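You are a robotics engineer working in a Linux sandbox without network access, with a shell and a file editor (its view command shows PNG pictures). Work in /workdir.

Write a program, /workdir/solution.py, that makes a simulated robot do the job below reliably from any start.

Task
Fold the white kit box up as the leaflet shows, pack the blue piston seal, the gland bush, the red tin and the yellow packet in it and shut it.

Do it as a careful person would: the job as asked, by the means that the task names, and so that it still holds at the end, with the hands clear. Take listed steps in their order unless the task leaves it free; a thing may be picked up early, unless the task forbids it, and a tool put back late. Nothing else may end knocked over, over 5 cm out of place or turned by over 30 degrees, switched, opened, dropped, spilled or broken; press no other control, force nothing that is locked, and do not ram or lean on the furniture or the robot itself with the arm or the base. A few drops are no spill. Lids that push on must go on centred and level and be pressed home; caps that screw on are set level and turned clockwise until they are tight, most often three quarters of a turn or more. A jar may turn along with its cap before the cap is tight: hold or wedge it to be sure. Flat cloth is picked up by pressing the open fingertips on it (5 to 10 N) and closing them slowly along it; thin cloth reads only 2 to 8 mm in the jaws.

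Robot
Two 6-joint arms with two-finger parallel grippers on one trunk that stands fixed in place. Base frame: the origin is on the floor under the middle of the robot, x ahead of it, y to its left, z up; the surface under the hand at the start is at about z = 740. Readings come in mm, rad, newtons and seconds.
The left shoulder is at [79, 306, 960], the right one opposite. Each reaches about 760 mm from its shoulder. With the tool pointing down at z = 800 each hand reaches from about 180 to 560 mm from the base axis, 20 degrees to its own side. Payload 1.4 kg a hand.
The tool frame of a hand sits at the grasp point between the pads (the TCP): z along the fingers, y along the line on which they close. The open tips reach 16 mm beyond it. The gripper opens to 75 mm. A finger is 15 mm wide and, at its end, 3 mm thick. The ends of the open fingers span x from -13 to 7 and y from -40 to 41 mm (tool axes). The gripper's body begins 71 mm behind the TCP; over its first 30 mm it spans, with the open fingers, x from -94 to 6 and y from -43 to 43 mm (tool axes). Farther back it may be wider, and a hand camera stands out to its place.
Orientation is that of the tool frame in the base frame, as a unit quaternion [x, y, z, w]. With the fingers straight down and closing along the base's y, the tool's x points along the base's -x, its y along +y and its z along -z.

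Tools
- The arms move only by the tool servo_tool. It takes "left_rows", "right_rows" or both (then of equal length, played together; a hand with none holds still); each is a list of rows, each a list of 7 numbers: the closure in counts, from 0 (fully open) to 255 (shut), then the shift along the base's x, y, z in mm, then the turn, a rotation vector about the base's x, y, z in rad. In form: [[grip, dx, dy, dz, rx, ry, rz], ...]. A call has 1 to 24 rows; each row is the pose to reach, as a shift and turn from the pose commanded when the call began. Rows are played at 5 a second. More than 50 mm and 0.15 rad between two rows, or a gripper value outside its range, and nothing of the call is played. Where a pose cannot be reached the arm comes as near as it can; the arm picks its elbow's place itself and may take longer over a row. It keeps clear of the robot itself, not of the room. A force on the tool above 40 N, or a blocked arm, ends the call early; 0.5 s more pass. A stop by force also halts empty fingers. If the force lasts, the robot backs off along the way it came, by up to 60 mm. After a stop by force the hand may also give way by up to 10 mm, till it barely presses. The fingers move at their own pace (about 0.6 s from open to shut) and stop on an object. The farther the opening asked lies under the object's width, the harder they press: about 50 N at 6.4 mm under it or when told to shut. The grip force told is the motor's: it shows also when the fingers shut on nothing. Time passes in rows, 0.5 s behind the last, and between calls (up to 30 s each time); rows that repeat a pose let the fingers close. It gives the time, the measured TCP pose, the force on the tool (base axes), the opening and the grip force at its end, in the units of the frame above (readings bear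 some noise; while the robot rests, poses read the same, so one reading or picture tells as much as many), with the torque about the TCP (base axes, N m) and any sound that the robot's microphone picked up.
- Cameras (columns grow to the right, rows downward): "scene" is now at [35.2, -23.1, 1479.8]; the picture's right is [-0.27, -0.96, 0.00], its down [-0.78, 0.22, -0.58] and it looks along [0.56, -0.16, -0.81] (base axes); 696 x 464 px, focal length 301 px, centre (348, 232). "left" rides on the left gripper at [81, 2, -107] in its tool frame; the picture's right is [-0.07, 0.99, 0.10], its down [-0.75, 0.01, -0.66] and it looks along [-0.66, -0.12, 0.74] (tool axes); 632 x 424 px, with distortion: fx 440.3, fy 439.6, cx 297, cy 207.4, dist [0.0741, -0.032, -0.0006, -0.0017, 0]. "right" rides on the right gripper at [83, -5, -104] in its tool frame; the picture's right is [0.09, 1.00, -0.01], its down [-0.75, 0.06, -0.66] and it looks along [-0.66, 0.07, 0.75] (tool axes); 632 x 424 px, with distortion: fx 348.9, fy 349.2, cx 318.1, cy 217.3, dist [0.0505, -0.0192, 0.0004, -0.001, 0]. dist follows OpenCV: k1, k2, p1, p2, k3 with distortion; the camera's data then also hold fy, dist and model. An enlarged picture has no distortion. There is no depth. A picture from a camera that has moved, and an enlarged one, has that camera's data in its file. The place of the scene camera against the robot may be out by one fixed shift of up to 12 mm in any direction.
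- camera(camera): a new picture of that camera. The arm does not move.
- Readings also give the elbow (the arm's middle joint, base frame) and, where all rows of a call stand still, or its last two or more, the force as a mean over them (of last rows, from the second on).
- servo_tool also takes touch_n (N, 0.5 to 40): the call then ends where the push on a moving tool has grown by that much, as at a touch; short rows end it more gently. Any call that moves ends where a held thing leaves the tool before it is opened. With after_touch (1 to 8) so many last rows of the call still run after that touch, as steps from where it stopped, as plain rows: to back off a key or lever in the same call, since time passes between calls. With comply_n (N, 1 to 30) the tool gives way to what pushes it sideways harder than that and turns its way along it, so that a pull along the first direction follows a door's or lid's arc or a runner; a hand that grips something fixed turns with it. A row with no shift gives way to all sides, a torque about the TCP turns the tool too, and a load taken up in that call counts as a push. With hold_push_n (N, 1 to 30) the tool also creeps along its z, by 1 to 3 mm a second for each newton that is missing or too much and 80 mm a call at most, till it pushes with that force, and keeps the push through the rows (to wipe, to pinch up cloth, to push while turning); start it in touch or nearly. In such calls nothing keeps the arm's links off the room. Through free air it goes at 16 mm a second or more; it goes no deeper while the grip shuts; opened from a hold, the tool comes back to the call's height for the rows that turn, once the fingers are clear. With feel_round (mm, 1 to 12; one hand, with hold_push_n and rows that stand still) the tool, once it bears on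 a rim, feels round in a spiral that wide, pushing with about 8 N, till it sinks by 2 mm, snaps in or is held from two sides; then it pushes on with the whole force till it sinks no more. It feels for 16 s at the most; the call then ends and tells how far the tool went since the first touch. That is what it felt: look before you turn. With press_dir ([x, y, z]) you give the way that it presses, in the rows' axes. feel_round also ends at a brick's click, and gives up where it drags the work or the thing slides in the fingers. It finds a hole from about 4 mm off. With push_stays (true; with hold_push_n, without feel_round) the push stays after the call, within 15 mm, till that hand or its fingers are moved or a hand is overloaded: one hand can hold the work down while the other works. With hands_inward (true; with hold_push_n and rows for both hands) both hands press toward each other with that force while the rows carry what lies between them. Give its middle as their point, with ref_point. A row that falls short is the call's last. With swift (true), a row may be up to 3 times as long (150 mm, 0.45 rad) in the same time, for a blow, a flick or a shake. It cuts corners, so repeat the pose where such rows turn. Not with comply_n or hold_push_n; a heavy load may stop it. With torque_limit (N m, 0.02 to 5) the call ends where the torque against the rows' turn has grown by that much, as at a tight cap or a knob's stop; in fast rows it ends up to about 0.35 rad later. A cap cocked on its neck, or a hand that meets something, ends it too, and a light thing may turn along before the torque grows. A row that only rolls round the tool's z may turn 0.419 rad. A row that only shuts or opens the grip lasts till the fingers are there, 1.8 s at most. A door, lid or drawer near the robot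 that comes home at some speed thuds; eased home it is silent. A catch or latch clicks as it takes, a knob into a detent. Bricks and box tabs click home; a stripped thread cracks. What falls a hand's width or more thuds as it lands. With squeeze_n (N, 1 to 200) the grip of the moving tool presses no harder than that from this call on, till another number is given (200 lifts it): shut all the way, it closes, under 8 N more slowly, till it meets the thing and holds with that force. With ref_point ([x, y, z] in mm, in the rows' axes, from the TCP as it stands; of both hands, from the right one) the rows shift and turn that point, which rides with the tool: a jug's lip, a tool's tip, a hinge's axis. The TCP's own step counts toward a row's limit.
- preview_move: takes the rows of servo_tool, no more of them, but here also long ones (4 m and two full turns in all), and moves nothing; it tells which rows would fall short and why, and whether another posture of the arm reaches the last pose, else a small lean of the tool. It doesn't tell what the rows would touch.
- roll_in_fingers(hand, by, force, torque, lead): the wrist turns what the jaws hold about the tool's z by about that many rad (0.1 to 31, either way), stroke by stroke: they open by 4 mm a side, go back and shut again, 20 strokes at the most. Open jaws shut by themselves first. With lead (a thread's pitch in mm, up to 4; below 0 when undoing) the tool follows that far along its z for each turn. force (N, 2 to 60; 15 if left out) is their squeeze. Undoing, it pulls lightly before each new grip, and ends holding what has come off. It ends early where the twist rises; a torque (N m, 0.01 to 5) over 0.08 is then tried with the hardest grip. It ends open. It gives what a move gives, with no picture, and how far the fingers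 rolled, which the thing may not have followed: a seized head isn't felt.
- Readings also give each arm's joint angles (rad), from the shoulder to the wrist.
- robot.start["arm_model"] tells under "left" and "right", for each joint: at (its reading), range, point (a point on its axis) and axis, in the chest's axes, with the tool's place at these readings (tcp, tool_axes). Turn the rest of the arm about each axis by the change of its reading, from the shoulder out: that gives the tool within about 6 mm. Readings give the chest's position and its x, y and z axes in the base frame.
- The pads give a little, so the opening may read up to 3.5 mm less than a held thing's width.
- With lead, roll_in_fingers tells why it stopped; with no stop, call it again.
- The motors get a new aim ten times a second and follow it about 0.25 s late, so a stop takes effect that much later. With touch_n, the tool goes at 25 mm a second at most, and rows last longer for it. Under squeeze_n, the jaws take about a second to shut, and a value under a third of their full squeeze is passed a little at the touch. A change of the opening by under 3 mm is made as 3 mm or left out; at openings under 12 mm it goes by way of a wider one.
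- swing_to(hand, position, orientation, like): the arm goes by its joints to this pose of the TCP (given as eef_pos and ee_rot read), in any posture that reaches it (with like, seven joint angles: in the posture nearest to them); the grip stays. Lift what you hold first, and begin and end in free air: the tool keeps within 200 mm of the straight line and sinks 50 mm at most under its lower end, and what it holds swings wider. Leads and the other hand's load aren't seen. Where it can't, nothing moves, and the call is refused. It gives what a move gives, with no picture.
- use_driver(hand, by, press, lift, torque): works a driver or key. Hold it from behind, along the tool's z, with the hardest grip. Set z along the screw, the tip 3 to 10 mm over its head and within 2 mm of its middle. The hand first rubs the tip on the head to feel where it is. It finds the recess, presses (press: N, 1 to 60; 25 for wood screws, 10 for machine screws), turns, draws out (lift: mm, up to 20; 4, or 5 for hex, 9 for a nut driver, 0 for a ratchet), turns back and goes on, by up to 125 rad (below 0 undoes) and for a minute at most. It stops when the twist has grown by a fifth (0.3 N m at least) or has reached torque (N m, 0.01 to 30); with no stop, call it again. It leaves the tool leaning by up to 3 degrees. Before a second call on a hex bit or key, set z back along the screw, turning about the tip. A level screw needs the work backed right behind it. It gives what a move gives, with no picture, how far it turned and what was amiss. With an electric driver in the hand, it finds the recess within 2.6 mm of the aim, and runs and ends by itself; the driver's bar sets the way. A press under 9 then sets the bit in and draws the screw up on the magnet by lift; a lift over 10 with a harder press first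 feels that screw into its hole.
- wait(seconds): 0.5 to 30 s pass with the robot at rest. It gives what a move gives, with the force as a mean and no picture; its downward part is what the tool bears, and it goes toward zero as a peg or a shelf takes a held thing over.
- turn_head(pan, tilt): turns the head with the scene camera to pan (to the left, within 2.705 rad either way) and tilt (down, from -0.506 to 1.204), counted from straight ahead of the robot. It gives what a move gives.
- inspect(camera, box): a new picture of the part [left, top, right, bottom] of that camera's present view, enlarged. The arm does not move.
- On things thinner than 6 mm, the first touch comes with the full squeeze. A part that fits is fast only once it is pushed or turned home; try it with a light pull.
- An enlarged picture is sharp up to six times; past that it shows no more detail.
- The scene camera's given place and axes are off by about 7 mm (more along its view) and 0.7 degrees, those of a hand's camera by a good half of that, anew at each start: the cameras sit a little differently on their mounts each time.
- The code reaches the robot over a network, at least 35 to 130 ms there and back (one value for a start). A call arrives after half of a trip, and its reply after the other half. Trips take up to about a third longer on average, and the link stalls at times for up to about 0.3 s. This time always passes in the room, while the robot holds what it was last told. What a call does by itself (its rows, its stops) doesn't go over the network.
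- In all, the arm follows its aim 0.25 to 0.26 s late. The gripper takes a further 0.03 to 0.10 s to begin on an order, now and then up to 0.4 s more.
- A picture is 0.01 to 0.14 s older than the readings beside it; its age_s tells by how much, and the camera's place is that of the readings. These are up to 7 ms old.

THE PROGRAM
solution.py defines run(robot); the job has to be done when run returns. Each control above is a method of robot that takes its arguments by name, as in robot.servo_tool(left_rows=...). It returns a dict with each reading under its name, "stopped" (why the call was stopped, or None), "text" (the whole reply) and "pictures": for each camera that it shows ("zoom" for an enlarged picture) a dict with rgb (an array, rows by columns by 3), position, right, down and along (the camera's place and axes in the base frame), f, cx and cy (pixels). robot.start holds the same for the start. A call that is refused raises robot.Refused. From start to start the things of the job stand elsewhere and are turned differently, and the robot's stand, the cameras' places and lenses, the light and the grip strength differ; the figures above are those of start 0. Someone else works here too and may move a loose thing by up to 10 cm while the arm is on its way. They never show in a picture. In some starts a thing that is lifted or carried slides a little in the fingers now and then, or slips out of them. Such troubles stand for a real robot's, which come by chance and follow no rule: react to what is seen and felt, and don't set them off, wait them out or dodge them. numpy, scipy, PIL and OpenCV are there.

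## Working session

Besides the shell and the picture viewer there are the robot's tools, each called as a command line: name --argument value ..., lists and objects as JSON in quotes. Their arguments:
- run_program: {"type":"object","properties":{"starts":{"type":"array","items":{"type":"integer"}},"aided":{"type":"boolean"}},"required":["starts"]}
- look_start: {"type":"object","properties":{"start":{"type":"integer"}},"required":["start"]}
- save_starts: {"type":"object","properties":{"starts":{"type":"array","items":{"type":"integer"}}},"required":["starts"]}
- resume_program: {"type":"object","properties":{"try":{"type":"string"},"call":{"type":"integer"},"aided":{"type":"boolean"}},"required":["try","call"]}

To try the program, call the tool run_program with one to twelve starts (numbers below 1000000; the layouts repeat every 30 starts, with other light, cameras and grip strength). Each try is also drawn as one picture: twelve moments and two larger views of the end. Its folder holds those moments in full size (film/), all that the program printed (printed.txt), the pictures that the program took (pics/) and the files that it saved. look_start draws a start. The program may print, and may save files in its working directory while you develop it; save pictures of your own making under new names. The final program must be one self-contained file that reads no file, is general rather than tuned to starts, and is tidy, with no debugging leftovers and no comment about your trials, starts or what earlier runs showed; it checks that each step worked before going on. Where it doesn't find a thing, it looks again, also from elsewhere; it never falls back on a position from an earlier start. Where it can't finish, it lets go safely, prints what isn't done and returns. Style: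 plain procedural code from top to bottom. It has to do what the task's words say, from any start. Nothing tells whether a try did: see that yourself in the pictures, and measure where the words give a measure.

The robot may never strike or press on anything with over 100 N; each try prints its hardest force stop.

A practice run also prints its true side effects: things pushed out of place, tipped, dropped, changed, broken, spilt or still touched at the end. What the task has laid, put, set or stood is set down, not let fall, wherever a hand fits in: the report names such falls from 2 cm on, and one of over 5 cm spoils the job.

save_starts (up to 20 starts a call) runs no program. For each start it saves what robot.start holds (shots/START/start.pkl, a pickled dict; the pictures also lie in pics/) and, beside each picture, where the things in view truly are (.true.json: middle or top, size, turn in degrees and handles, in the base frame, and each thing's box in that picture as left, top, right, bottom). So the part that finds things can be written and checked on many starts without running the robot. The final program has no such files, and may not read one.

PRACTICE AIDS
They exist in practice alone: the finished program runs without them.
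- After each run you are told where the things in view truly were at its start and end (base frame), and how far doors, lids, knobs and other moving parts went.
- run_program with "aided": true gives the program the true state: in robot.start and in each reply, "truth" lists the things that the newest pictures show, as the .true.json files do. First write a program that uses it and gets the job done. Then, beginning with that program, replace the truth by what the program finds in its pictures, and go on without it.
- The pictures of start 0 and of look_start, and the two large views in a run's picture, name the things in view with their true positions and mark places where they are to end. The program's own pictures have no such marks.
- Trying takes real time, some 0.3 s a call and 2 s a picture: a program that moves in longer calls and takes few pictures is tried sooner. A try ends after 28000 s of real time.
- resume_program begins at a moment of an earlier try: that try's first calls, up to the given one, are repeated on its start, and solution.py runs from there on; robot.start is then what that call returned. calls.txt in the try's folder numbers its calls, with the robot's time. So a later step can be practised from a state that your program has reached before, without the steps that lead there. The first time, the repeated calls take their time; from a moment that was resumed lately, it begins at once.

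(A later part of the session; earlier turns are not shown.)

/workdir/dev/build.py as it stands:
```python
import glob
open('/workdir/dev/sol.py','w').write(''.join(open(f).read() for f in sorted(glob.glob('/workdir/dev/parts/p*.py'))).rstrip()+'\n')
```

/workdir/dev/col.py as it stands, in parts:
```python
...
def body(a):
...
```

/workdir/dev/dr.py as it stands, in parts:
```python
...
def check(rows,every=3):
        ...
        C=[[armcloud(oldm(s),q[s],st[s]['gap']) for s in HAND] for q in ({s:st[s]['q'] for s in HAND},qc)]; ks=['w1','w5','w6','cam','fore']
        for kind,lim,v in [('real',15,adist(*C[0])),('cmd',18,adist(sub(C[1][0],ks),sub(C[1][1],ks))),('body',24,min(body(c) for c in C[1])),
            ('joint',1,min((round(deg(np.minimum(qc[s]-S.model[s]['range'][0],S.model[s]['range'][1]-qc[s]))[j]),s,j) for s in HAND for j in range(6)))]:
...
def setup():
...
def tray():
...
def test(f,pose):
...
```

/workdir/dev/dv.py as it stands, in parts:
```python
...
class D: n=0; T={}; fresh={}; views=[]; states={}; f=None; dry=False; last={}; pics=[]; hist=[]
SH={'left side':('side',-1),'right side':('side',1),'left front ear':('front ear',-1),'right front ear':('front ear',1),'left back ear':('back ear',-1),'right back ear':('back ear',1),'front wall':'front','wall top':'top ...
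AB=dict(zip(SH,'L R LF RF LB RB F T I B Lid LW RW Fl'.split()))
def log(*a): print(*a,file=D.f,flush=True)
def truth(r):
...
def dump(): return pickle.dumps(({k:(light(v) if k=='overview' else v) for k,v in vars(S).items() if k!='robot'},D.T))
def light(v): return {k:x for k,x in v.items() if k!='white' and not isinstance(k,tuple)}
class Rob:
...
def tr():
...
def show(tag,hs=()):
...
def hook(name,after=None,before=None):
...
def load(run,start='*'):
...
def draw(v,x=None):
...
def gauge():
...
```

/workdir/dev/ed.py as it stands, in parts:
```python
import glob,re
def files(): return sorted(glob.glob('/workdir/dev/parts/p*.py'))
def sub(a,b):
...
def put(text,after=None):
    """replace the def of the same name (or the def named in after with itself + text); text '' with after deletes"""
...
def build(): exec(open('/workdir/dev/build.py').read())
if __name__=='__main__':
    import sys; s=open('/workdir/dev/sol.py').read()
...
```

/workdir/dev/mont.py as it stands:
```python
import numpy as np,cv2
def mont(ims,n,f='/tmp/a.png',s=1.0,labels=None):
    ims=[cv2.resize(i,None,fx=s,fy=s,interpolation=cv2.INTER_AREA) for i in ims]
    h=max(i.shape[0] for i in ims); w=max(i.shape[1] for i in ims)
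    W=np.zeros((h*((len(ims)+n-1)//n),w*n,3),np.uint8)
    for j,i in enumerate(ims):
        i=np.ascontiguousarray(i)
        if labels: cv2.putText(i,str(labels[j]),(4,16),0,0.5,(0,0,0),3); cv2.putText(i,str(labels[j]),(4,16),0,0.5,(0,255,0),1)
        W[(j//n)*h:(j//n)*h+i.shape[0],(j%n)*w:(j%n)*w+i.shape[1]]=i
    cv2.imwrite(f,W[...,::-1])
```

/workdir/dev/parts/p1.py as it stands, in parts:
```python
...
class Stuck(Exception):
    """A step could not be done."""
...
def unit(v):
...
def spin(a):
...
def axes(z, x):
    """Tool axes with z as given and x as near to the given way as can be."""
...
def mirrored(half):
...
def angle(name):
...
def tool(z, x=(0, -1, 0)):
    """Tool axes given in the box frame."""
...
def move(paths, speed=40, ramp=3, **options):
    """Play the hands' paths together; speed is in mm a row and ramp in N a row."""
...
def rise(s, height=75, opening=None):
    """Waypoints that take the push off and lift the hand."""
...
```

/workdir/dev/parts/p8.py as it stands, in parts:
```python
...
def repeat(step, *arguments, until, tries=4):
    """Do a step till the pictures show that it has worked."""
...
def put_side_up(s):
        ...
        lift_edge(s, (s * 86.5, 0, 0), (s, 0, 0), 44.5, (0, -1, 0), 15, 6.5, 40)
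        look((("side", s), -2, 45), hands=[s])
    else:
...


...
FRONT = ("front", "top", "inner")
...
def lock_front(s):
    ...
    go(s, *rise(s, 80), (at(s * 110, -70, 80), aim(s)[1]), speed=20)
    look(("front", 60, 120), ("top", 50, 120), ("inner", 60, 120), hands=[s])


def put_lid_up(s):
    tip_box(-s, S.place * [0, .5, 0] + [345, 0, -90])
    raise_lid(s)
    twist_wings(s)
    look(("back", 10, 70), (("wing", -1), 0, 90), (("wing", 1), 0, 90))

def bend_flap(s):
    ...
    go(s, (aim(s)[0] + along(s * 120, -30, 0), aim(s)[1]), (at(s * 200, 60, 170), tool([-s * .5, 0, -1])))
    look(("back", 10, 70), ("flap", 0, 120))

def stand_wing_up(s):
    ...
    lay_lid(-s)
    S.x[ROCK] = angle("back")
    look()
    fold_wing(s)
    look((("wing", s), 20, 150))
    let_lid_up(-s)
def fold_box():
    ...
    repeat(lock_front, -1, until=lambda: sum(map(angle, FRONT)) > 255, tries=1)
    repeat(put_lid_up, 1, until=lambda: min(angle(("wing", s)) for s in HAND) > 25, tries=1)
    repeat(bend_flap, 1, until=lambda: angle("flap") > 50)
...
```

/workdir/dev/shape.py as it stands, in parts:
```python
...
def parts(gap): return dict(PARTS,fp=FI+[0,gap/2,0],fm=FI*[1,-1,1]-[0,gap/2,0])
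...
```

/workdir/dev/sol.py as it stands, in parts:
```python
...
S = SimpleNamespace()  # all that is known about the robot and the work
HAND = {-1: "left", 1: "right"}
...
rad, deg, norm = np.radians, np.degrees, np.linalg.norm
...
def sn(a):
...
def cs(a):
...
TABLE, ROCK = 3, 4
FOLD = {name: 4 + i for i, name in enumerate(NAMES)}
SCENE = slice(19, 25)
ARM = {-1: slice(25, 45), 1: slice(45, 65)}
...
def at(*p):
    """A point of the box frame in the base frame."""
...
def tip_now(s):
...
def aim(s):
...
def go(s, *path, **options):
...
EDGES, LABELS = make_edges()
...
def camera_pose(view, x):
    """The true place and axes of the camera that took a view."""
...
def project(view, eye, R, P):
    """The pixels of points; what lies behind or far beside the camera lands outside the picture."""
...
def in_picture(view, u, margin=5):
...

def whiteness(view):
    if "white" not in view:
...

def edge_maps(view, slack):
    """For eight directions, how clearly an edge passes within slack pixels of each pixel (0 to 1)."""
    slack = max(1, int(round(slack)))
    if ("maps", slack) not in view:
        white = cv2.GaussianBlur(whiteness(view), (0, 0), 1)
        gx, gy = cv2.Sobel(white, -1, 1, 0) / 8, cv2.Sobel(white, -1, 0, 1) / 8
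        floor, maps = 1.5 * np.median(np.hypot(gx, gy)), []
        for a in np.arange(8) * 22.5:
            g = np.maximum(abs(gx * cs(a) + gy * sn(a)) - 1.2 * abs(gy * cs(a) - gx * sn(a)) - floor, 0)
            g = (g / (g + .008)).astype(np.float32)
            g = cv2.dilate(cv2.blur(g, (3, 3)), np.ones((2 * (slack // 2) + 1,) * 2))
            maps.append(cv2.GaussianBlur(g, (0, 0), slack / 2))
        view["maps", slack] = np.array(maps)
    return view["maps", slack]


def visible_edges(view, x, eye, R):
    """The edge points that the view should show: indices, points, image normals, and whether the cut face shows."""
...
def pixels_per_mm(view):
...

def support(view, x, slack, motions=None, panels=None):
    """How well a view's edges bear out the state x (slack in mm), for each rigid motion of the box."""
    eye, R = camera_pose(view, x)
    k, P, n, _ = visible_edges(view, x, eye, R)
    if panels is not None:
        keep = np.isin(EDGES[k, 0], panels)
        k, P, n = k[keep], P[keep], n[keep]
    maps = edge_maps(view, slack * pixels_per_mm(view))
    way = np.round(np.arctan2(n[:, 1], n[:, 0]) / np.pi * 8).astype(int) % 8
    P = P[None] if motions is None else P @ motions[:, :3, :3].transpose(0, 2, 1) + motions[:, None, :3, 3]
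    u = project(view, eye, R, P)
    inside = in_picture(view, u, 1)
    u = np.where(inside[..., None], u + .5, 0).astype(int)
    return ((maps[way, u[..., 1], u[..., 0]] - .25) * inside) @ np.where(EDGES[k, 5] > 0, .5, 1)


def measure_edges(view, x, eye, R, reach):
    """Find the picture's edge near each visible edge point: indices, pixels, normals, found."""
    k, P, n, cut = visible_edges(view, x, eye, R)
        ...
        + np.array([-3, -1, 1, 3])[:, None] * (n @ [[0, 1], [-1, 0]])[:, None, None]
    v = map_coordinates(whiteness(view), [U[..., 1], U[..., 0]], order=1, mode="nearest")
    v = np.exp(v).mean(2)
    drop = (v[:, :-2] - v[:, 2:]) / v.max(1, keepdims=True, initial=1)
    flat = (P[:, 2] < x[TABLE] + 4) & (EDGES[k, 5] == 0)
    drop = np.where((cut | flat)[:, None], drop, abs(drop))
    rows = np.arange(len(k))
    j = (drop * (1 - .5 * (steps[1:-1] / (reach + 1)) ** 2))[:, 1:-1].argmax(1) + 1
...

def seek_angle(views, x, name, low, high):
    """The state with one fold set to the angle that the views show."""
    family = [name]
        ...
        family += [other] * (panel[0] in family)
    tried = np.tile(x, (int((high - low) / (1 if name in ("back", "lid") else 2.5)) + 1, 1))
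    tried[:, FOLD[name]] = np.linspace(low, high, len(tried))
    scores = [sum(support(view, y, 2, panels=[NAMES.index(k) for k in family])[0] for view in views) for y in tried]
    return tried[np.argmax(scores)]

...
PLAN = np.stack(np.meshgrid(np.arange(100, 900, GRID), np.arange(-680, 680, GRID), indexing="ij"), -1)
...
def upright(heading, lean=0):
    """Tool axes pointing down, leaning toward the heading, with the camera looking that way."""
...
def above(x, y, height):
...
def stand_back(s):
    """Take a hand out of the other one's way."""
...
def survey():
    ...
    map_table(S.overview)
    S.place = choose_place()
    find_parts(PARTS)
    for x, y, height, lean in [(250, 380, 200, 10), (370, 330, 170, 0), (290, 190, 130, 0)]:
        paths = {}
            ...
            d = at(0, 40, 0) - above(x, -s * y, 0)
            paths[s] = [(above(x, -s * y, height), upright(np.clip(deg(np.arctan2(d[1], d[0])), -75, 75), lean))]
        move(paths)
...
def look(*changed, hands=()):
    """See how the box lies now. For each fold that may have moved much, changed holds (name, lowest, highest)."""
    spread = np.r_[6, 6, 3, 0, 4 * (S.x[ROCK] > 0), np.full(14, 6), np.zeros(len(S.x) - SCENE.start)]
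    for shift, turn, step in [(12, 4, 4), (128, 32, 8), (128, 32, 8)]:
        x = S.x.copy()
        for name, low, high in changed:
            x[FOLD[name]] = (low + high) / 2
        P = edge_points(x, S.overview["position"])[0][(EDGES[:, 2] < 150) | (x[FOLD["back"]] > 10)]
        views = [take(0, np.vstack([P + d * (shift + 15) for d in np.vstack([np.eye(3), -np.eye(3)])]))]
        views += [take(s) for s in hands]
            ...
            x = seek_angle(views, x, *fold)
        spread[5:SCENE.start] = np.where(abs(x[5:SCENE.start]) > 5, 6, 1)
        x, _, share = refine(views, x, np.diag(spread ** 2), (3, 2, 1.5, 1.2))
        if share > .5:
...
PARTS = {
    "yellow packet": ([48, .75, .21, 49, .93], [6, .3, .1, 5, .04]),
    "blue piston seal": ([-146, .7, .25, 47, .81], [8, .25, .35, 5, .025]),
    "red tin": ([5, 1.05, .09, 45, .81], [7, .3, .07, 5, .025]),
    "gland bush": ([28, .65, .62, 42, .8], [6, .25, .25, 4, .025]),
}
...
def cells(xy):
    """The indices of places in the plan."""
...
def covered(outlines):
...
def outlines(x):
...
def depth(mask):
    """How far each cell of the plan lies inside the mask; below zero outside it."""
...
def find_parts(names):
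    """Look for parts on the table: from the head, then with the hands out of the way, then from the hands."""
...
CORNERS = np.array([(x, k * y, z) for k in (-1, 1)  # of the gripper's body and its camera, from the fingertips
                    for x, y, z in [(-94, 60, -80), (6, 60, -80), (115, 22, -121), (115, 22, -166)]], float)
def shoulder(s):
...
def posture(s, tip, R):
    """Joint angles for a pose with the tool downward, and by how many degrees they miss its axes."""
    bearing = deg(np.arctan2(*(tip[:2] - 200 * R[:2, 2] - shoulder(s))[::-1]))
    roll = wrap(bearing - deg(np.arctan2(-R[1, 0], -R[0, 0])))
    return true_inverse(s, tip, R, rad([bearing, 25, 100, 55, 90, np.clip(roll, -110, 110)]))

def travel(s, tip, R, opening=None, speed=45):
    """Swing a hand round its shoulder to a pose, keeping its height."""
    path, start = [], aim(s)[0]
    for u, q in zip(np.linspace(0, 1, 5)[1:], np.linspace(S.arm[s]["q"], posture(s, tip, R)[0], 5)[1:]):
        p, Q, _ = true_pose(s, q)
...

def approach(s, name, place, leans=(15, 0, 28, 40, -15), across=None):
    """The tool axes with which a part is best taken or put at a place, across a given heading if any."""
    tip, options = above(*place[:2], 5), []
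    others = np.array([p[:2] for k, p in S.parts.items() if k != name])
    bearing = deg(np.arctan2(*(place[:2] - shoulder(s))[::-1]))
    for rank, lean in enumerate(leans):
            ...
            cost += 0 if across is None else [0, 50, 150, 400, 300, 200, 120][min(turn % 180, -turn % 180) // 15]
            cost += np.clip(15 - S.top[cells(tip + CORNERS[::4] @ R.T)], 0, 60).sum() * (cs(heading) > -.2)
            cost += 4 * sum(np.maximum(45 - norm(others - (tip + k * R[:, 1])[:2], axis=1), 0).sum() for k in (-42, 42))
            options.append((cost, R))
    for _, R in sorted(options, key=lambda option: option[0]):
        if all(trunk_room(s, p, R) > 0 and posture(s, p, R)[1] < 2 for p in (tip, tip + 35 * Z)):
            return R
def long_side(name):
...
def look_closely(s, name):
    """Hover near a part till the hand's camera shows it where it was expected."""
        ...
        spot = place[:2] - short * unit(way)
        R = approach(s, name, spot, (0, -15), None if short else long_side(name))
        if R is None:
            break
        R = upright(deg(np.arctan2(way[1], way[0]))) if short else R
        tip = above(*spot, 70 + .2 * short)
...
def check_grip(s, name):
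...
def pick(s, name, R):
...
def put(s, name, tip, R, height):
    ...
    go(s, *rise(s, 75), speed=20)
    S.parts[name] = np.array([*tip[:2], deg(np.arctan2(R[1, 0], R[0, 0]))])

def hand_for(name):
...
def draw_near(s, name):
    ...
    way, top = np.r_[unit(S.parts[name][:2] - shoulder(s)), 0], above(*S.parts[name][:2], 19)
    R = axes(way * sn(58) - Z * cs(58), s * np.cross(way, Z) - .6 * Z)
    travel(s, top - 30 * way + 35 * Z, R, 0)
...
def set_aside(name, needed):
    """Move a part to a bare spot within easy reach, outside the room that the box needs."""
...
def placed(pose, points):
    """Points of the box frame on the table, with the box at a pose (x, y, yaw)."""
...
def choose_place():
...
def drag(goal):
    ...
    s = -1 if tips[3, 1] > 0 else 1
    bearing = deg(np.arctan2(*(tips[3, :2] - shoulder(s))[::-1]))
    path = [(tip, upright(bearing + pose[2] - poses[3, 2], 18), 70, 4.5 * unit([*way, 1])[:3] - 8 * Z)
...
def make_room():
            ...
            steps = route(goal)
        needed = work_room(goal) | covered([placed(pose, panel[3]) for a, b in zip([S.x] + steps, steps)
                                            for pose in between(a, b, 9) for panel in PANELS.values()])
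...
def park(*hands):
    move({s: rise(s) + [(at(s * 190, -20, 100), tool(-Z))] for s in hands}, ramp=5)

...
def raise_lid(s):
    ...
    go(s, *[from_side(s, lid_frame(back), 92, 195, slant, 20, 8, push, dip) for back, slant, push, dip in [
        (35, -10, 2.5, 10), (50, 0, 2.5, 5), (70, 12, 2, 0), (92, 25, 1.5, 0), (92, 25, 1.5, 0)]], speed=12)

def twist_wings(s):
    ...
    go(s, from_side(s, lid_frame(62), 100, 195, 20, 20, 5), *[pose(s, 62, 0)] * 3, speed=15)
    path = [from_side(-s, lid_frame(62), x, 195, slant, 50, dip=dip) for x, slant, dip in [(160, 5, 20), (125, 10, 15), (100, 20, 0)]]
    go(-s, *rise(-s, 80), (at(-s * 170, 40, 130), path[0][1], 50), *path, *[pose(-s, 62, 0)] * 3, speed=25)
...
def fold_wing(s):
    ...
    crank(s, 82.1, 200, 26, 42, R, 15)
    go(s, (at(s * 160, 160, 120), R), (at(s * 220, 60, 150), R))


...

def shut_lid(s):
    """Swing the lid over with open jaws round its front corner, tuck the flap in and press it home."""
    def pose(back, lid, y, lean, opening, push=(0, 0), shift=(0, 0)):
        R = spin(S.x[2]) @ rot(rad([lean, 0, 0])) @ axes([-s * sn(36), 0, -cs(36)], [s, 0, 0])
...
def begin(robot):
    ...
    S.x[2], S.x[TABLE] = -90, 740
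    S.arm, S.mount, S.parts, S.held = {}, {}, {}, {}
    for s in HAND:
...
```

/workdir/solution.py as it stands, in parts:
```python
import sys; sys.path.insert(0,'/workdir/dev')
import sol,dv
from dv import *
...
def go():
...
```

View /tmp/a.png

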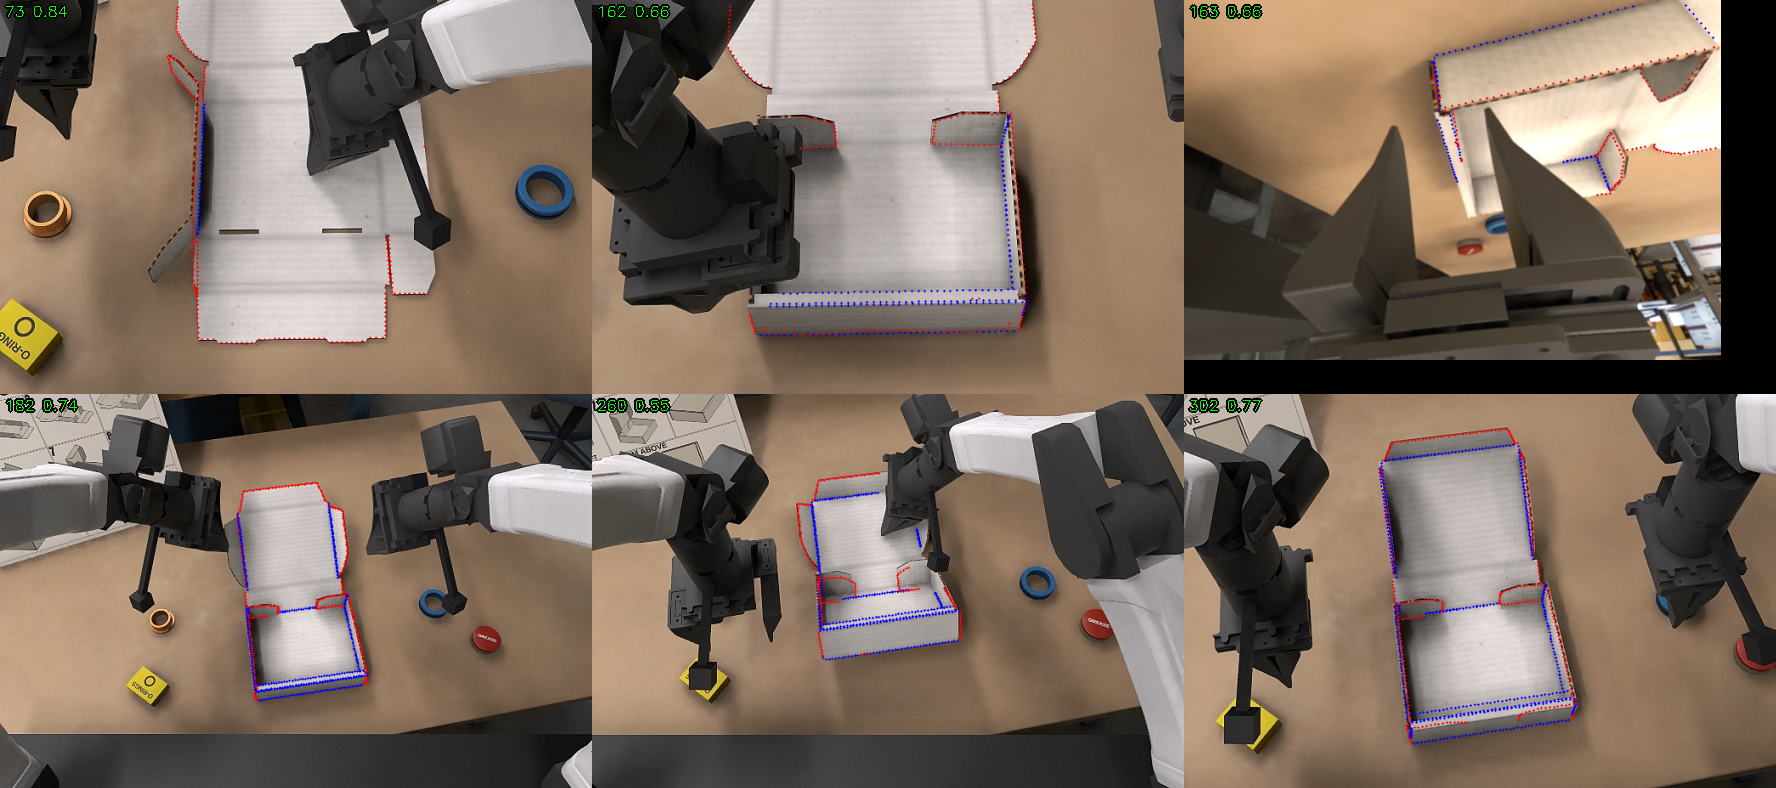

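```bash
cd /workdir/dev && python3 - <<'E'
from ed import *
put('''
def channels(view):
    """How white and how warm each pixel is: shaded card can be as dark as the table, but not as coloured."""
    if "channels" not in view:
        rgb = cv2.GaussianBlur(view["rgb"].astype(np.float32), (0, 0), .9)
        view["channels"] = np.dstack([np.log(.7 * rgb.min(2) + .3 * rgb.mean(2) + 25),
                                      1.5 * np.log((rgb[..., 0] + 25) / (rgb[..., 2] + 25))])
    return view["channels"]
''',after='whiteness'); put('',after='whiteness')
put('''
def edge_maps(view, slack):
    """For eight directions, how clearly an edge passes within slack pixels of each pixel (0 to 1)."""
    slack = max(1, int(round(slack)))
    if ("maps", slack) not in view:
        smooth = cv2.GaussianBlur(channels(view), (0, 0), 1)
        gx, gy = cv2.Sobel(smooth, -1, 1, 0) / 8, cv2.Sobel(smooth, -1, 0, 1) / 8
        grain, maps = 1.5 * np.median(np.hypot(gx, gy)[::4, ::4], (0, 1)), []
        for a in np.arange(8, dtype=np.float32) * 22.5:
            g = abs(gx * cs(a) + gy * sn(a)) - 1.2 * abs(gy * cs(a) - gx * sn(a)) - grain
            g = np.maximum(np.maximum(g[..., 0], g[..., 1]), 0)
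            g = cv2.dilate(cv2.blur(g / (g + .008), (3, 3)), np.ones((2 * (slack // 2) + 1,) * 2))
            maps.append(cv2.GaussianBlur(g, (0, 0), slack / 2))
        view["maps", slack] = np.array(maps)
    return view["maps", slack]
''')
put('''
def support(view, x, slack, motions=None, panels=None):
    """How well a view's edges bear out the state x (slack in mm), for each rigid motion of the box."""
    eye, R = camera_pose(view, x)
    k, P, n, _ = visible_edges(view, x, eye, R)
    weight = np.where(EDGES[k, 5] > 0, .5, 1)
    if panels is not None:
        keep = np.isin(EDGES[k, 0], panels)
        crowding = np.exp((unit(P[keep] - eye) @ unit(P - eye).T - 1) * ((P - eye) ** 2).sum(1) / 2.5 ** 2).sum(1)
        P, n, weight = P[keep], n[keep], 1 / crowding
    maps = edge_maps(view, slack * pixels_per_mm(view))
    way = np.round(np.arctan2(n[:, 1], n[:, 0]) / np.pi * 8).astype(int) % 8
    P = P[None] if motions is None else P @ motions[:, :3, :3].transpose(0, 2, 1) + motions[:, None, :3, 3]
    u = project(view, eye, R, P)
    inside = in_picture(view, u, 1)
    u = np.where(inside[..., None], u + .5, 0).astype(int)
    return ((maps[way, u[..., 1], u[..., 0]] - .25) * inside) @ weight
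''')
sub('''    v = map_coordinates(whiteness(view), [U[..., 1], U[..., 0]], order=1, mode="nearest")
    v = np.exp(v).mean(2)
''','''    white, warm = (map_coordinates(channels(view)[..., i], [U[..., 1], U[..., 0]], order=1, mode="nearest") for i in (0, 1))
    v = np.exp(white).mean(2)
''')
sub('''    drop = np.where((cut | flat)[:, None], drop, abs(drop))
''','''    warming = (warm[:, 2:] - warm[:, :-2]).mean(2) * .7 * ~flat[:, None]
    drop = np.where((cut | flat)[:, None], drop + warming, np.hypot(drop, warming))
''')
sub('''    tried[:, FOLD[name]] = np.linspace(low, high, len(tried))
''','''    tried[:, [ROCK, FOLD["back"]] if name == "floor" else [FOLD[name]]] = np.linspace([low], [high], len(tried))
''')
sub('name in ("back", "lid") else 2.5','name in ("floor", "back", "lid") else 2.5')
sub("return tried[np.argmax(scores)]","return tried[np.argmax(scores - .3 * np.linspace(-1, 1, len(tried)) ** 2)]")
sub('''def seek_angle(views, x, name, low, high):
    """The state with one fold set to the angle that the views show."""''','''def seek_angle(views, x, name, low, high):
    """The state with one fold at the angle that the views show. The floor's is that of a box lying on its lid."""''')
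sub('''    spread = np.r_[6, 6, 3, 0, 4 * (S.x[ROCK] > 0), np.full(14, 6), np.zeros(len(S.x) - SCENE.start)]
''','''    spread = np.r_[6, 6, 3, np.zeros(len(S.x) - 3)]
''')
sub("            x[FOLD[name]] = (low + high) / 2\n","            x[FOLD[name]], spread[FOLD[name]] = (low + high) / 2, min(5, (high - low) / 8)\n")
sub("        spread[5:SCENE.start] = np.where(abs(x[5:SCENE.start]) > 5, 6, 1)\n","")
E
sed -i "s/k!='white'/k!='channels'/" dv.py
cat >> dv.py <<'E'
D.looks=[]
_fh=fold_hooks
def fold_hooks():
    _fh(); hook('look',None,lambda *a,**k:(D.looks.append((D.n,a,k,S.x.copy())),pickle.dump(D.looks,open('looks.pkl','wb'))))
E
cat > rl.py <<'E'
"""replay looks: rl.py run start [n,..]"""
import sys,pickle,time; sys.path.insert(0,'/workdir/dev')
import dv,sol,numpy as np
from dv import D,S
from mont import mont
def replay(run,start,only=None,edit=None,quiet=False):
    V={v['n']:v for v in dv.load(run,start)}; ims=[]
    for n,a,k,x in pickle.load(open(D.dir+'/looks.pkl','rb')):
        if only and not any(0<o-n<=1+len(k.get('hands',[])) for o in only): continue
        S.x=x.copy(); q=[V[n+1+i] for i in range(1+len(k.get('hands',[]))) if n+1+i in V]; vs=list(q)
        if edit: a,k=edit(n,a,k)
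        def take(*b):
            if not q: raise sol.Stuck()
            return q.pop(0)
        sol.take=take; sol.let_go=take; t=time.time(); D.T=vs[-1]['T']; ok=''
        try: sol.look(*a,**k)
        except sol.Stuck: S.x=D.fit; ok='FAIL'
        out=['%s%d/%d'%(dv.AB[t],round(sol.angle(nm)),round(D.T[t]['now'])) for t,nm in dv.SH.items() if t in D.T and nm in[c[0] for c in a] and (not quiet or abs(sol.angle(nm)-D.T[t]['now'])>7)]
        if out or ok or not quiet: print(start,vs[-1]['n'],ok,'%.2f'%D.share,dv.gauge()[:3],*out,*(['rock%d'%S.x[4]] if S.x[4] else []),end=' ; ')
        ims+=[dv.draw(v,S.x) for v in vs]
    print()
    if only: mont(ims,3,s=.8)
dv.hook('refine',lambda r,*a,**k:(setattr(D,'share',r[2]),setattr(D,'fit',r[0])))
if __name__=='__main__':
    a=sys.argv[1:]; replay(int(a[0]),a[1],[int(x) for x in a[2].split(',')] if len(a)>2 else None)
E
python3 - <<'E'
import sys,pickle; sys.path.insert(0,'/workdir/dev')
import dv,numpy as np
from dv import D
V={v['n']:v for v in dv.load(63,5)}
sd=lambda s:((("side", s), 10, 130), (("front ear", s), -70, 30), (("back ear", s), -70, 30))
er=lambda s:((("side", s), 55, 115), (("front ear", s), 0, 150), (("back ear", s), 0, 150))
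L=[(51,((("side",-1),-2,45),),-1),(56,((("side",-1),-2,55),),-1),(74,sd(-1),-1),(82,((("side",1),-2,55),),1),(98,sd(1),1),(111,er(1),1),(125,er(-1),-1),(127,(),0),(133,(("top",-2,45),),-1),(140,(("front",0,80),("top",0,50)),-1),(163,(("front",60,120),("top",50,120),("inner",60,120)),-1),(182,(("back",10,70),(("wing",-1),0,90),(("wing",1),0,90)),0),(192,(("back",10,70),("flap",0,120)),0),(260,(("floor",15,50),),0),(276,((("wing",-1),20,150),),0),(295,((("wing",1),20,150),),0),(302,(("back",15,55),),0)]
out=[]
for n,a,h in L:
    x=V[n]['x'].copy()
    for t,nm in dv.SH.items():
        if t in V[n]['T'] and nm not in [c[0] for c in a]: x[dv.sol.FOLD[nm]]=V[n]['T'][t]['now']
    if x[4]: x[4]=32
    out.append((n-1-abs(h),a,dict(hands=[h]) if h else {},x))
pickle.dump(out,open(D.dir+'/looks.pkl','wb'))
last=None
for n,st,r in pickle.load(open(D.dir+'/hist.pkl','rb')):
    for t in r['truth']:
        if t['name']=='blue piston seal' and t['centre']!=last: last=t['centre']; print(n,[x for x in st if x!='g'][2:],last)
E
python3 rl.py 63 5
```

```text
1 ['clear_view'] [398.0, -228.0, 748.0]
171 ['repeat', 'put_lid_up', 'raise_lid', 'go'] [409.0, -244.0, 748.0]
5 51  0.95 [ 0.2 -2.7 -0.3] L5/5 ; 5 56  0.87 [ 0.3 -3.  -0.3] L46/46 ; 5 74  0.86 [-0.6 -3.  -0.4] L89/89 LF-38/-38 LB-38/-38 ; 5 82  0.88 [-0.6 -2.6 -0.3] R42/42 ; 5 98  0.79 [-0.6 -2.5 -0.3] R86/86 RF-37/-37 RB-36/-37 ; 5 111  0.82 [-0.4 -2.2 -0.3] R87/86 RF92/90 RB88/89 ; 5 125  0.75 [ 0.  -2.9 -0.3] L90/90 LF95/90 LB89/89 ; 5 127  0.74 [ 0.4 -3.  -0.4] ; 5 133  0.69 [ 0.6 -3.2  0.6] T19/21 ; 5 140  0.68 [ 0.9 -2.5  0.5] F41/41 T23/24 ; 5 163  0.67 [ 0.1 -3.1  0. ] F90/89 T100/84 I90/95 ; 5 182 FAIL 0.32 [ 4.6 -2.3 -3.2] B55/32 LW81/52 RW91/61 ; 5 192  0.83 [ 0.9 -2.5  0.4] B33/36 Fl64/63 ; 5 260  0.82 [-10.8  -4.5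  -0.3] rock31 ; 5 276  0.65 [-10.2  -4.6  -0.3] LW120/94 rock32 ; 5 295  0.67 [-10.5  -4.1  -0.2] RW112/93 rock32 ; 5 302  0.81 [ 1.2 -2.5 -0.3] B30/34 ; 
```

```bash
cd /workdir && cat > /tmp/t2.py <<'E'
import sys,time; sys.path.insert(0,'/workdir/dev')
from dr import *
setup()
for l in (50,58,66):
  for roll in (0,45,70,90,110):
    R=upright(0,l)@spin(roll)
    ok=[r for r in range(500,820,5) if posture(1,above(60+r,-300,19),R)[1]<.5]
    print(l,roll,ok[0],ok[-1],len(ok),'low',int((19+CORNERS@R[2]).min()),deg(posture(1,above(60+ok[-1],-300,19),R)[0]).round(),end=' | ' if roll!=110 else '\n')
E
python3 /tmp/t2.py
```

```text
50 0 500 700 41 low 8 [-0. 83. 28. 19. 90.  0.] | 50 45 500 710 43 low 22 [-3. 86. 24. 19. 88. 43.] | 50 70 500 720 45 low 25 [-4. 88. 24. 18. 87. 68.] | 50 90 500 725 46 low 24 [-4. 87. 29. 15. 87. 87.] | 50 110 500 735 48 low 2 [ -4.  89.  27.  14.  87. 107.]
58 0 500 725 46 low -14 [-0. 86. 29.  8. 90.  0.] | 58 45 500 730 47 low 0 [-3. 87. 29.  6. 87. 43.] | 58 70 500 740 49 low 11 [-4. 91. 24.  7. 87. 68.] | 58 90 500 745 50 low 10 [-4. 92. 25.  5. 86. 88.] | 58 110 500 750 51 low -13 [ -4.  92.  28.   2.  87. 108.]
66 0 500 745 50 low -36 [-0. 89. 28. -4. 90.  0.] | 66 45 500 750 51 low -20 [-3. 93. 24. -3. 87. 44.] | 66 70 500 750 51 low -1 [-4. 91. 31. -8. 86. 68.] | 66 90 500 755 52 low -3 [-4. 94. 29. -8. 86. 88.] | 66 110 500 760 53 low -29 [ -4.  97.  26.  -8.  86. 108.]
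```

```bash
cd /workdir && cat > /tmp/t2.py <<'E'
import sys,time,pickle; sys.path.insert(0,'/workdir/dev')
import dv
from sol import *
V=dv.load(63,24); print(S.parts['red tin'][:2],S.x[ARM[-1]][:9],aim(-1)[0],deg(S.arm[-1]['q']),tip_now(-1))
for n,st,r in pickle.load(open(dv.D.dir+'/hist.pkl','rb'))[-6:]: print(n,st[-3:],r['left_eef_pos'],deg(r['left_joint angles']).round(),r['left_wrist_force'])
E
python3 /tmp/t2.py; ls runs/063_start24/film
```

```text
[698.3  -4.1] [-0.8  0.1  1.3  0.7  0.5  3.8  8.  -1.7 -0.2] [472.7  45.5 793.2] [ 10.   78.   67.3  78.7   5.  114.9] [485.2  34.8 819.3]
33 ['stand_back', 'travel', 'go'] [333.9, 331.5, 876.1] [ -5.  13.   0. 114.  51.  89. -10.] [-0.9, -0.3, 0.3]
34 ['set_aside', 'look_closely', 'go'] [333.9, 331.5, 876.1] [ -5.  13.   0. 114.  51.  89. -10.] [-1.5, -0.6, 0.5]
35 ['look_closely', 'travel', 'go'] [428.1, 119.5, 879.8] [26. 42.  0. 70. 67. 89. -3.] [-1.7, -0.1, -0.8]
37 ['draw_near', 'travel', 'go'] [422.2, 40.3, 841.2] [18. 70.  0. 46. 85. 51. 51.] [0.7, -0.6, 0.0]
38 ['draw_near', 'travel', 'go'] [465.6, 37.8, 816.0] [12. 79.  0. 57. 83. 14. 99.] [1.2, -1.2, 1.7]
39 ['draw_near', 'travel', 'go'] [482.0, 45.3, 826.0] [ 11.  74.   0.  67.  73.   5. 118.] [3.2, -0.6, 1.6]
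00_0s.png
01_4s.png
02_5s.png
03_12s.png
04_18s.png
05_23s.png
06_23s.png
07_31s.png
08_36s.png
09_42s.png
10_51s.png
11_55s.png
```

```bash
cd /workdir/dev && python3 - <<'E'
from ed import *
sub("rad([bearing, 25, 100, 55, 90, np.clip(roll, -110, 110)])","rad([s * bearing, 25, 100, 55, 90, s * np.clip(roll, -110, 110)])")
sub('''    path, start = [], aim(s)[0]
    for u, q in zip(np.linspace(0, 1, 5)[1:], np.linspace(S.arm[s]["q"], posture(s, tip, R)[0], 5)[1:]):''','''    path, start, (goal, lean) = [], aim(s)[0], posture(s, tip, R)
    if lean > 30:
        raise Stuck(f"the {HAND[s]} hand cannot reach {tip.round()}")
    for u, q in zip(np.linspace(0, 1, 5)[1:], np.linspace(S.arm[s]["q"], goal, 5)[1:]):''')
sub("R = axes(way * sn(58) - Z * cs(58), s * np.cross(way, Z) - .6 * Z)","R = upright(bearing_of(way), 53) @ spin(s * 70)")
put('''
def bearing_of(v):
    return deg(np.arctan2(v[1], v[0]))
''',after='unit')
sub("deg(np.arctan2(*(tip[:2] - 200 * R[:2, 2] - shoulder(s))[::-1]))","bearing_of(tip[:2] - 200 * R[:2, 2] - shoulder(s))")
sub("deg(np.arctan2(-R[1, 0], -R[0, 0]))","bearing_of(-R[:, 0])")
sub("deg(np.arctan2(*(place[:2] - shoulder(s))[::-1]))","bearing_of(place[:2] - shoulder(s))")
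sub("deg(np.arctan2(way[1], way[0]))","bearing_of(way)")
sub("deg(np.arctan2(R[1, 0], R[0, 0]))","bearing_of(R[:, 0])")
sub("deg(np.arctan2(*(tips[3, :2] - shoulder(s))[::-1]))","bearing_of(tips[3, :2] - shoulder(s))")
sub("deg(np.arctan2(d[1], d[0]))","bearing_of(d)")
s=open('dr.py').read()
s=s.replace("('body',24,min(body(c) for c in C[1])),","('body',24,min(body(c) for c in C[1])),('low',30,min((round((c[0][:,2]-c[1])[c[2]==k].min()-S.x[3]),k) for c in C[0] for k in('cam','body','w5'))),")
open('dr.py','w').write(s)
E
cat > /tmp/t2.py <<'E'
import sys,time; sys.path.insert(0,'/workdir/dev')
from dr import *
setup()
for s in HAND: q,l=posture(s,above(698,0,19),upright(s*25,53)@spin(s*70)); print(deg(q),l)
for f,x in [(tray,430),(front,430),(lid,345),(wings,345),(shut,345)]: print(f.__name__,test(f,(x,0,-90)))
import dv,pickle
dv.load(63,5)
for n,st,r in pickle.load(open(dv.D.dir+'/hist.pkl','rb')):
    dv.truth(r); t=dv.tr()
    if 163<n<192 or n>250 and st[-3]!='crank': print(n,[x for x in st if x not in('g','go','move')][-1],t,end='; ')
E
python3 /tmp/t2.py
```

```text
[21.1 76.9 49.   1.2 86.9 67.6] 5.2186844299601286e-05
[21.1 76.9 48.9  1.3 86.8 67.6] 5.318772885351283e-05
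tray 
front 
lid raise_lid low -2,cam,3 ; twist_wings low 29,cam,21
wings 
shut 
164 tip_box [429, 12, -89, 0] ; 165 tip_box [426, 12, -89, 0] I97; 166 tip_box [334, 7, -90, 13] ; 167 raise_lid [334, 7, -90, 13] ; 168 raise_lid [335, 7, -90, 13] ; 169 raise_lid [333, 9, -92, 16] ; 170 hold [338, 8, -89, 0] B23 RW4; 171 raise_lid [338, 8, -89, 0] B83 RW7; 172 twist_wings [338, 8, -89, 0] B57 RW2; 173 twist_wings [339, 7, -89, 0] Lid6; 174 twist_wings [339, 9, -91, 1] B56; 175 twist_wings [338, 4, -88, 1] B46 Lid9 LW52 RW56; 176 twist_wings [341, -3, -87, 2] LW27 RW126; 177 twist_wings [340, -6, -85, 3] LW48 RW62; 178 twist_wings [341, -5, -85, 3] Lid10 LW118 RW39; 179 twist_wings [342, -4, -86, 2] LW50 RW61; 180 twist_wings [327, -10, -82, 0] B32 Lid0 LW52; 183 hold [327, -10, -82, 0] ; 185 twist_flap [327, -10, -82, 0] ; 186 twist_flap [327, -10, -82, 0] B85 Lid8; 187 twist_flap [327, -10, -82, 0] ; 188 twist_flap [327, -10, -82, 0] Lid4 Fl126; 189 twist_flap [327, -10, -82, 0] B36 Fl63; 190 bend_flap [327, -10, -82, 0] ; 191 bend_flap [327, -10, -82, 0] ; 251 let_go [339, -7, -81, 32] ; 252 repeat [339, -7, -81, 32] ; 253 let_go [339, -7, -81, 32] ; 254 repeat [339, -7, -81, 32] ; 255 park [339, -7, -81, 32] ; 256 lay_lid [339, -7, -81, 32] ; 257 lay_lid [339, -7, -81, 32] ; 258 lay_lid [339, -7, -81, 32] ; 261 fold_wing [339, -7, -81, 32] ; 262 crank [339, -7, -81, 32] LW67; 263 crank [339, -7, -81, 32] LW69; 264 crank [339, -7, -81, 32] LW72; 265 crank [339, -7, -81, 32] LW78; 266 crank [339, -7, -81, 32] LW82; 267 crank [339, -7, -81, 32] LW89; 268 crank [339, -7, -81, 32] LW97; 269 crank [339, -7, -81, 32] LW109; 270 crank [339, -7, -81, 32] LW120; 271 crank [339, -7, -81, 32] LW142; 272 crank [339, -7, -81, 32] LW159; 273 crank [339, -7, -81, 32] LW172; 274 crank [339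, -7, -81, 32] LW94; 275 fold_wing [339, -7, -81, 32] ; 277 let_lid_up [339, -7, -81, 32] ; 278 let_lid_up [339, -7, -81, 32] ; 279 park [339, -7, -81, 32] ; 280 lay_lid [339, -7, -81, 32] ; 281 lay_lid [339, -7, -81, 32] ; 283 fold_wing [339, -7, -81, 32] ; 284 crank [339, -7, -81, 32] RW66; 285 crank [339, -7, -81, 32] RW74; 286 crank [339, -7, -81, 32] RW83; 287 crank [339, -7, -81, 32] RW93; 288 crank [339, -7, -81, 32] RW99; 289 crank [339, -7, -81, 32] RW111; 290 crank [339, -7, -81, 32] RW127; 291 crank [339, -7, -81, 32] RW148; 292 crank [339, -7, -81, 32] RW172; 293 crank [339, -7, -81, 32] RW93; 294 fold_wing [339, -7, -81, 32] ; 296 let_lid_up [339, -7, -81, 32] ; 297 let_lid_up [339, -7, -81, 32] ; 298 park [339, -7, -81, 32] ; 299 set_tray_down [339, -7, -81, 32] ; 300 set_tray_down [327, -9, -81, 0] B34; 301 park [327, -9, -81, 0] ; 
```

```bash
cd /workdir/dev && cat >> parts/p8.py <<'E'


def pack(name):
    """Take a part from the table and set it down in its corner of the tray."""
    x, y, lean = SPOTS[name]
    if name not in S.parts:
        find_parts([name])
    s = hand_for(name)
    stand_back(-s)
    look_closely(s, name)
    if approach(s, name, S.parts[name], [lean], long_side(name), 100) is None:
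        set_aside(name, work_room(S.x))
        look_closely(s, name)
    R, Q = approach(s, name, S.parts[name], [lean], long_side(name)), tool([0, sn(lean), -cs(lean)])
    if R is None:
        raise Stuck(f"the {name} is out of reach")
    pick(s, name, R)
    go(s, *rise(s, 42), speed=20)
    travel(s, at(s * 185, -10, 48), Q, speed=30)
    check_grip(s, name)
    look()
    put(s, name, at(x, y, 11), tool([0, sn(lean), -cs(lean)]), 70)
    go(s, (at(s * 185, -10, 80), Q))
    S.packed.add(name)


def shut(s):
    look(("back", 15, 60), hands=HAND)
    shut_lid(s)
    S.x[FOLD["flap"]] = 86
    move({k: rise(k, 130) + [(at(k * 150, -20, 130), tool(-Z, [k, -1, 0])), (at(k * 150, -20, 50), tool(-Z, [k, -1, 0]), 75)] for k in HAND})
    look(("back", 60, 100), ("lid", 30, 105), hands=HAND)
E
python3 - <<'E'
from ed import *
sub('''

def shut_lid(s):''','''
# Where each part goes in the tray, and how the tool leans to get there.
SPOTS = {"yellow packet": (-37, 27, 15), "blue piston seal": (35, 29, 15), "gland bush": (-37, -32, 0), "red tin": (36, -28, 0)}


def shut_lid(s):''')
sub("S.arm, S.mount, S.parts, S.held = {}, {}, {}, {}","S.arm, S.mount, S.parts, S.held, S.packed = {}, {}, {}, {}, set()")
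sub("leans=(15, 0, 28, 40, -15), across=None):","leans=(15, 0, 28, 40, -15), across=None, limit=np.inf):")
sub("    others = np.array([p[:2] for k, p in S.parts.items() if k != name])\n","    others = np.array([p[:2] for k, p in S.parts.items() if k != name]).reshape(-1, 2)\n    free = np.minimum(S.top, -depth(covered(outlines(S.x)))) if angle(\"back\") else S.top\n")
sub("np.clip(15 - S.top[cells(tip + CORNERS[::4] @ R.T)], 0, 60)","np.clip(15 - free[cells(tip + CORNERS[::4] @ R.T)], 0, 60)")
sub('''    for _, R in sorted(options, key=lambda option: option[0]):
        if all(''','''    for cost, R in sorted(options, key=lambda option: option[0]):
        if cost < limit and all(''')
sub("(35, -10, 2.5, 10), (50, 0, 2.5, 5), (70, 12, 2, 0), (92, 25, 1.5, 0), (92, 25, 1.5, 0)","(32, 10, 2.5, 16), (50, 20, 2.5, 10), (70, 25, 2, 4), (92, 28, 1.5, 0), (92, 28, 1.5, 0)")
sub("[(160, 5, 20), (125, 10, 15), (100, 20, 0)]","[(160, 10, 22), (125, 14, 16), (100, 20, 0)]")
sub("    S.place = choose_place()\n","    S.place = choose_place()\n    S.lid_place = np.array([352, S.place[1] / 2, -90])\n")
sub("S.place * [0, .5, 0] + [345, 0, -90]","S.lid_place")
sub("needed = work_room(goal) | covered(","needed = work_room(goal) | work_room(S.lid_place, -90) | covered(")
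put('''
def work_room(pose, front=-190):
    return covered([placed(pose, mirrored([(150, front), (178, front + 70), (178, 230), (90, 300)]))])
''')
sub("[(12, 4, 4), (128, 32, 8), (128, 32, 8)]","[(24, 12, 4), (128, 32, 8), (128, 32, 8)]")
sub("(shift + 15)","(shift + 5)")
sub('look((("side", s), -2, 45), hands=[s])','look((("side", s), -2, 60), hands=[s])')
sub('''    look(("front", 60, 120), ("top", 50, 120), ("inner", 60, 120), hands=[s])''','''    look(("front", 60, 120), ("top", 50, 120), ("inner", 60, 120), hands=HAND)''')
sub('''    look(("back", 10, 70), (("wing", -1), 0, 90), (("wing", 1), 0, 90))''','''    look(("back", 10, 60), (("wing", -1), 0, 100), (("wing", 1), 0, 100), hands=HAND)''')
sub('look(("back", 10, 70), ("flap", 0, 120))','look(("back", 10, 60), ("flap", 0, 120), hands=[s])')
sub('''    S.x[ROCK] = angle("back")
    look()
''','''    look(("floor", angle("back") - 15, angle("back") + 10))
''')
sub('look((("wing", s), 20, 150))','look((("wing", s), 30, 130), hands=[s])')
sub("    go(s, (at(s * 160, 160, 120), R), (at(s * 220, 60, 150), R))\n","    go(s, (at(s * 160, 160, 120), R), (at(s * 170, 90, 110), tool([-s * .2, 0, -1], [s * .5, -1, 0]), 75))\n")
sub('''    park(1)
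    look()
''','''    park(1)
    look(("back", 10, 60), hands=HAND)
''')
sub('''    repeat(put_lid_up, 1,''','''    S.x[[FOLD[name] for name in FRONT]] = 89.5, 83, 97
    repeat(put_lid_up, 1,''')
sub("[(at(s * 190, -20, 100), tool(-Z))]","[(at(s * 190, -20, 100), tool(-Z, [s * .6, -1, 0]), 75)]")
E
cat > /tmp/t2.py <<'E'
import sys,time; sys.path.insert(0,'/workdir/dev')
from dr import *
sol.take=lambda *a:None; sol.look=lambda *a,**k:None; sol.check_grip=lambda *a:None
sol.see_parts=lambda *a:{k:v.copy() for k,v in S.parts.items()}
def packing():
    S.x[FOLD['back']]=35; S.top=np.full(PLAN.shape[:2],200.); S.parts=dict(zip(PARTS,np.array([[195,356,40.],[628,-249,0],[211,-367,0],[187,499,0]])))
    for k in SPOTS: pack(k)
    sol.shut(-1)
for f,x in [(tray,430),(front,430),(lid,352),(wings,340),(packing,335)]:
    for y,w in [(0,-90),(-60,-90),(0,-81),(0,-99)]: print(f.__name__,y,w,test(f,(x,y,w)))
E
python3 /tmp/t2.py | grep -v ' $'
```

```text
packing 0 -90 look_closely IK yellow packet is not where it was seen,0
packing -60 -90 look_closely IK yellow packet is not where it was seen,0
packing 0 -81 look_closely IK yellow packet is not where it was seen,0
packing 0 -99 look_closely IK yellow packet is not where it was seen,0
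```

```bash
cd /workdir/dev && python3 - <<'E'
from ed import *
sub("leans=(15, 0, 28, 40, -15)","leans=(15, 0, 28, -15, -30, 40, -42)")
sub("spot, (0, -15), None","spot, (0, -15, -30, -42), None")
E
python3 /tmp/t2.py | grep -v ' $'
```

```text
packing 0 -90 travel body 6,fp,0 ; look_closely body 6,fp,0 ; pick body 20,fp,0 ; pick low 10,body,0 ; put low 10,body,0
packing -60 -90 travel body 6,fp,0 ; look_closely body 6,fp,0 ; pick body 20,fp,0 ; pick low 10,body,0 ; put low 10,body,0
packing 0 -81 travel body 6,fp,0 ; look_closely body 6,fp,0 ; pick body 20,fp,0 ; pick low 10,body,0 ; put low 10,body,0 ; put body 10,cam,0
packing 0 -99 travel body 6,fp,0 ; look_closely body 6,fp,0 ; pick body 20,fp,0 ; pick low 10,body,0 ; put low 10,body,0 ; put body 9,cam,0
```

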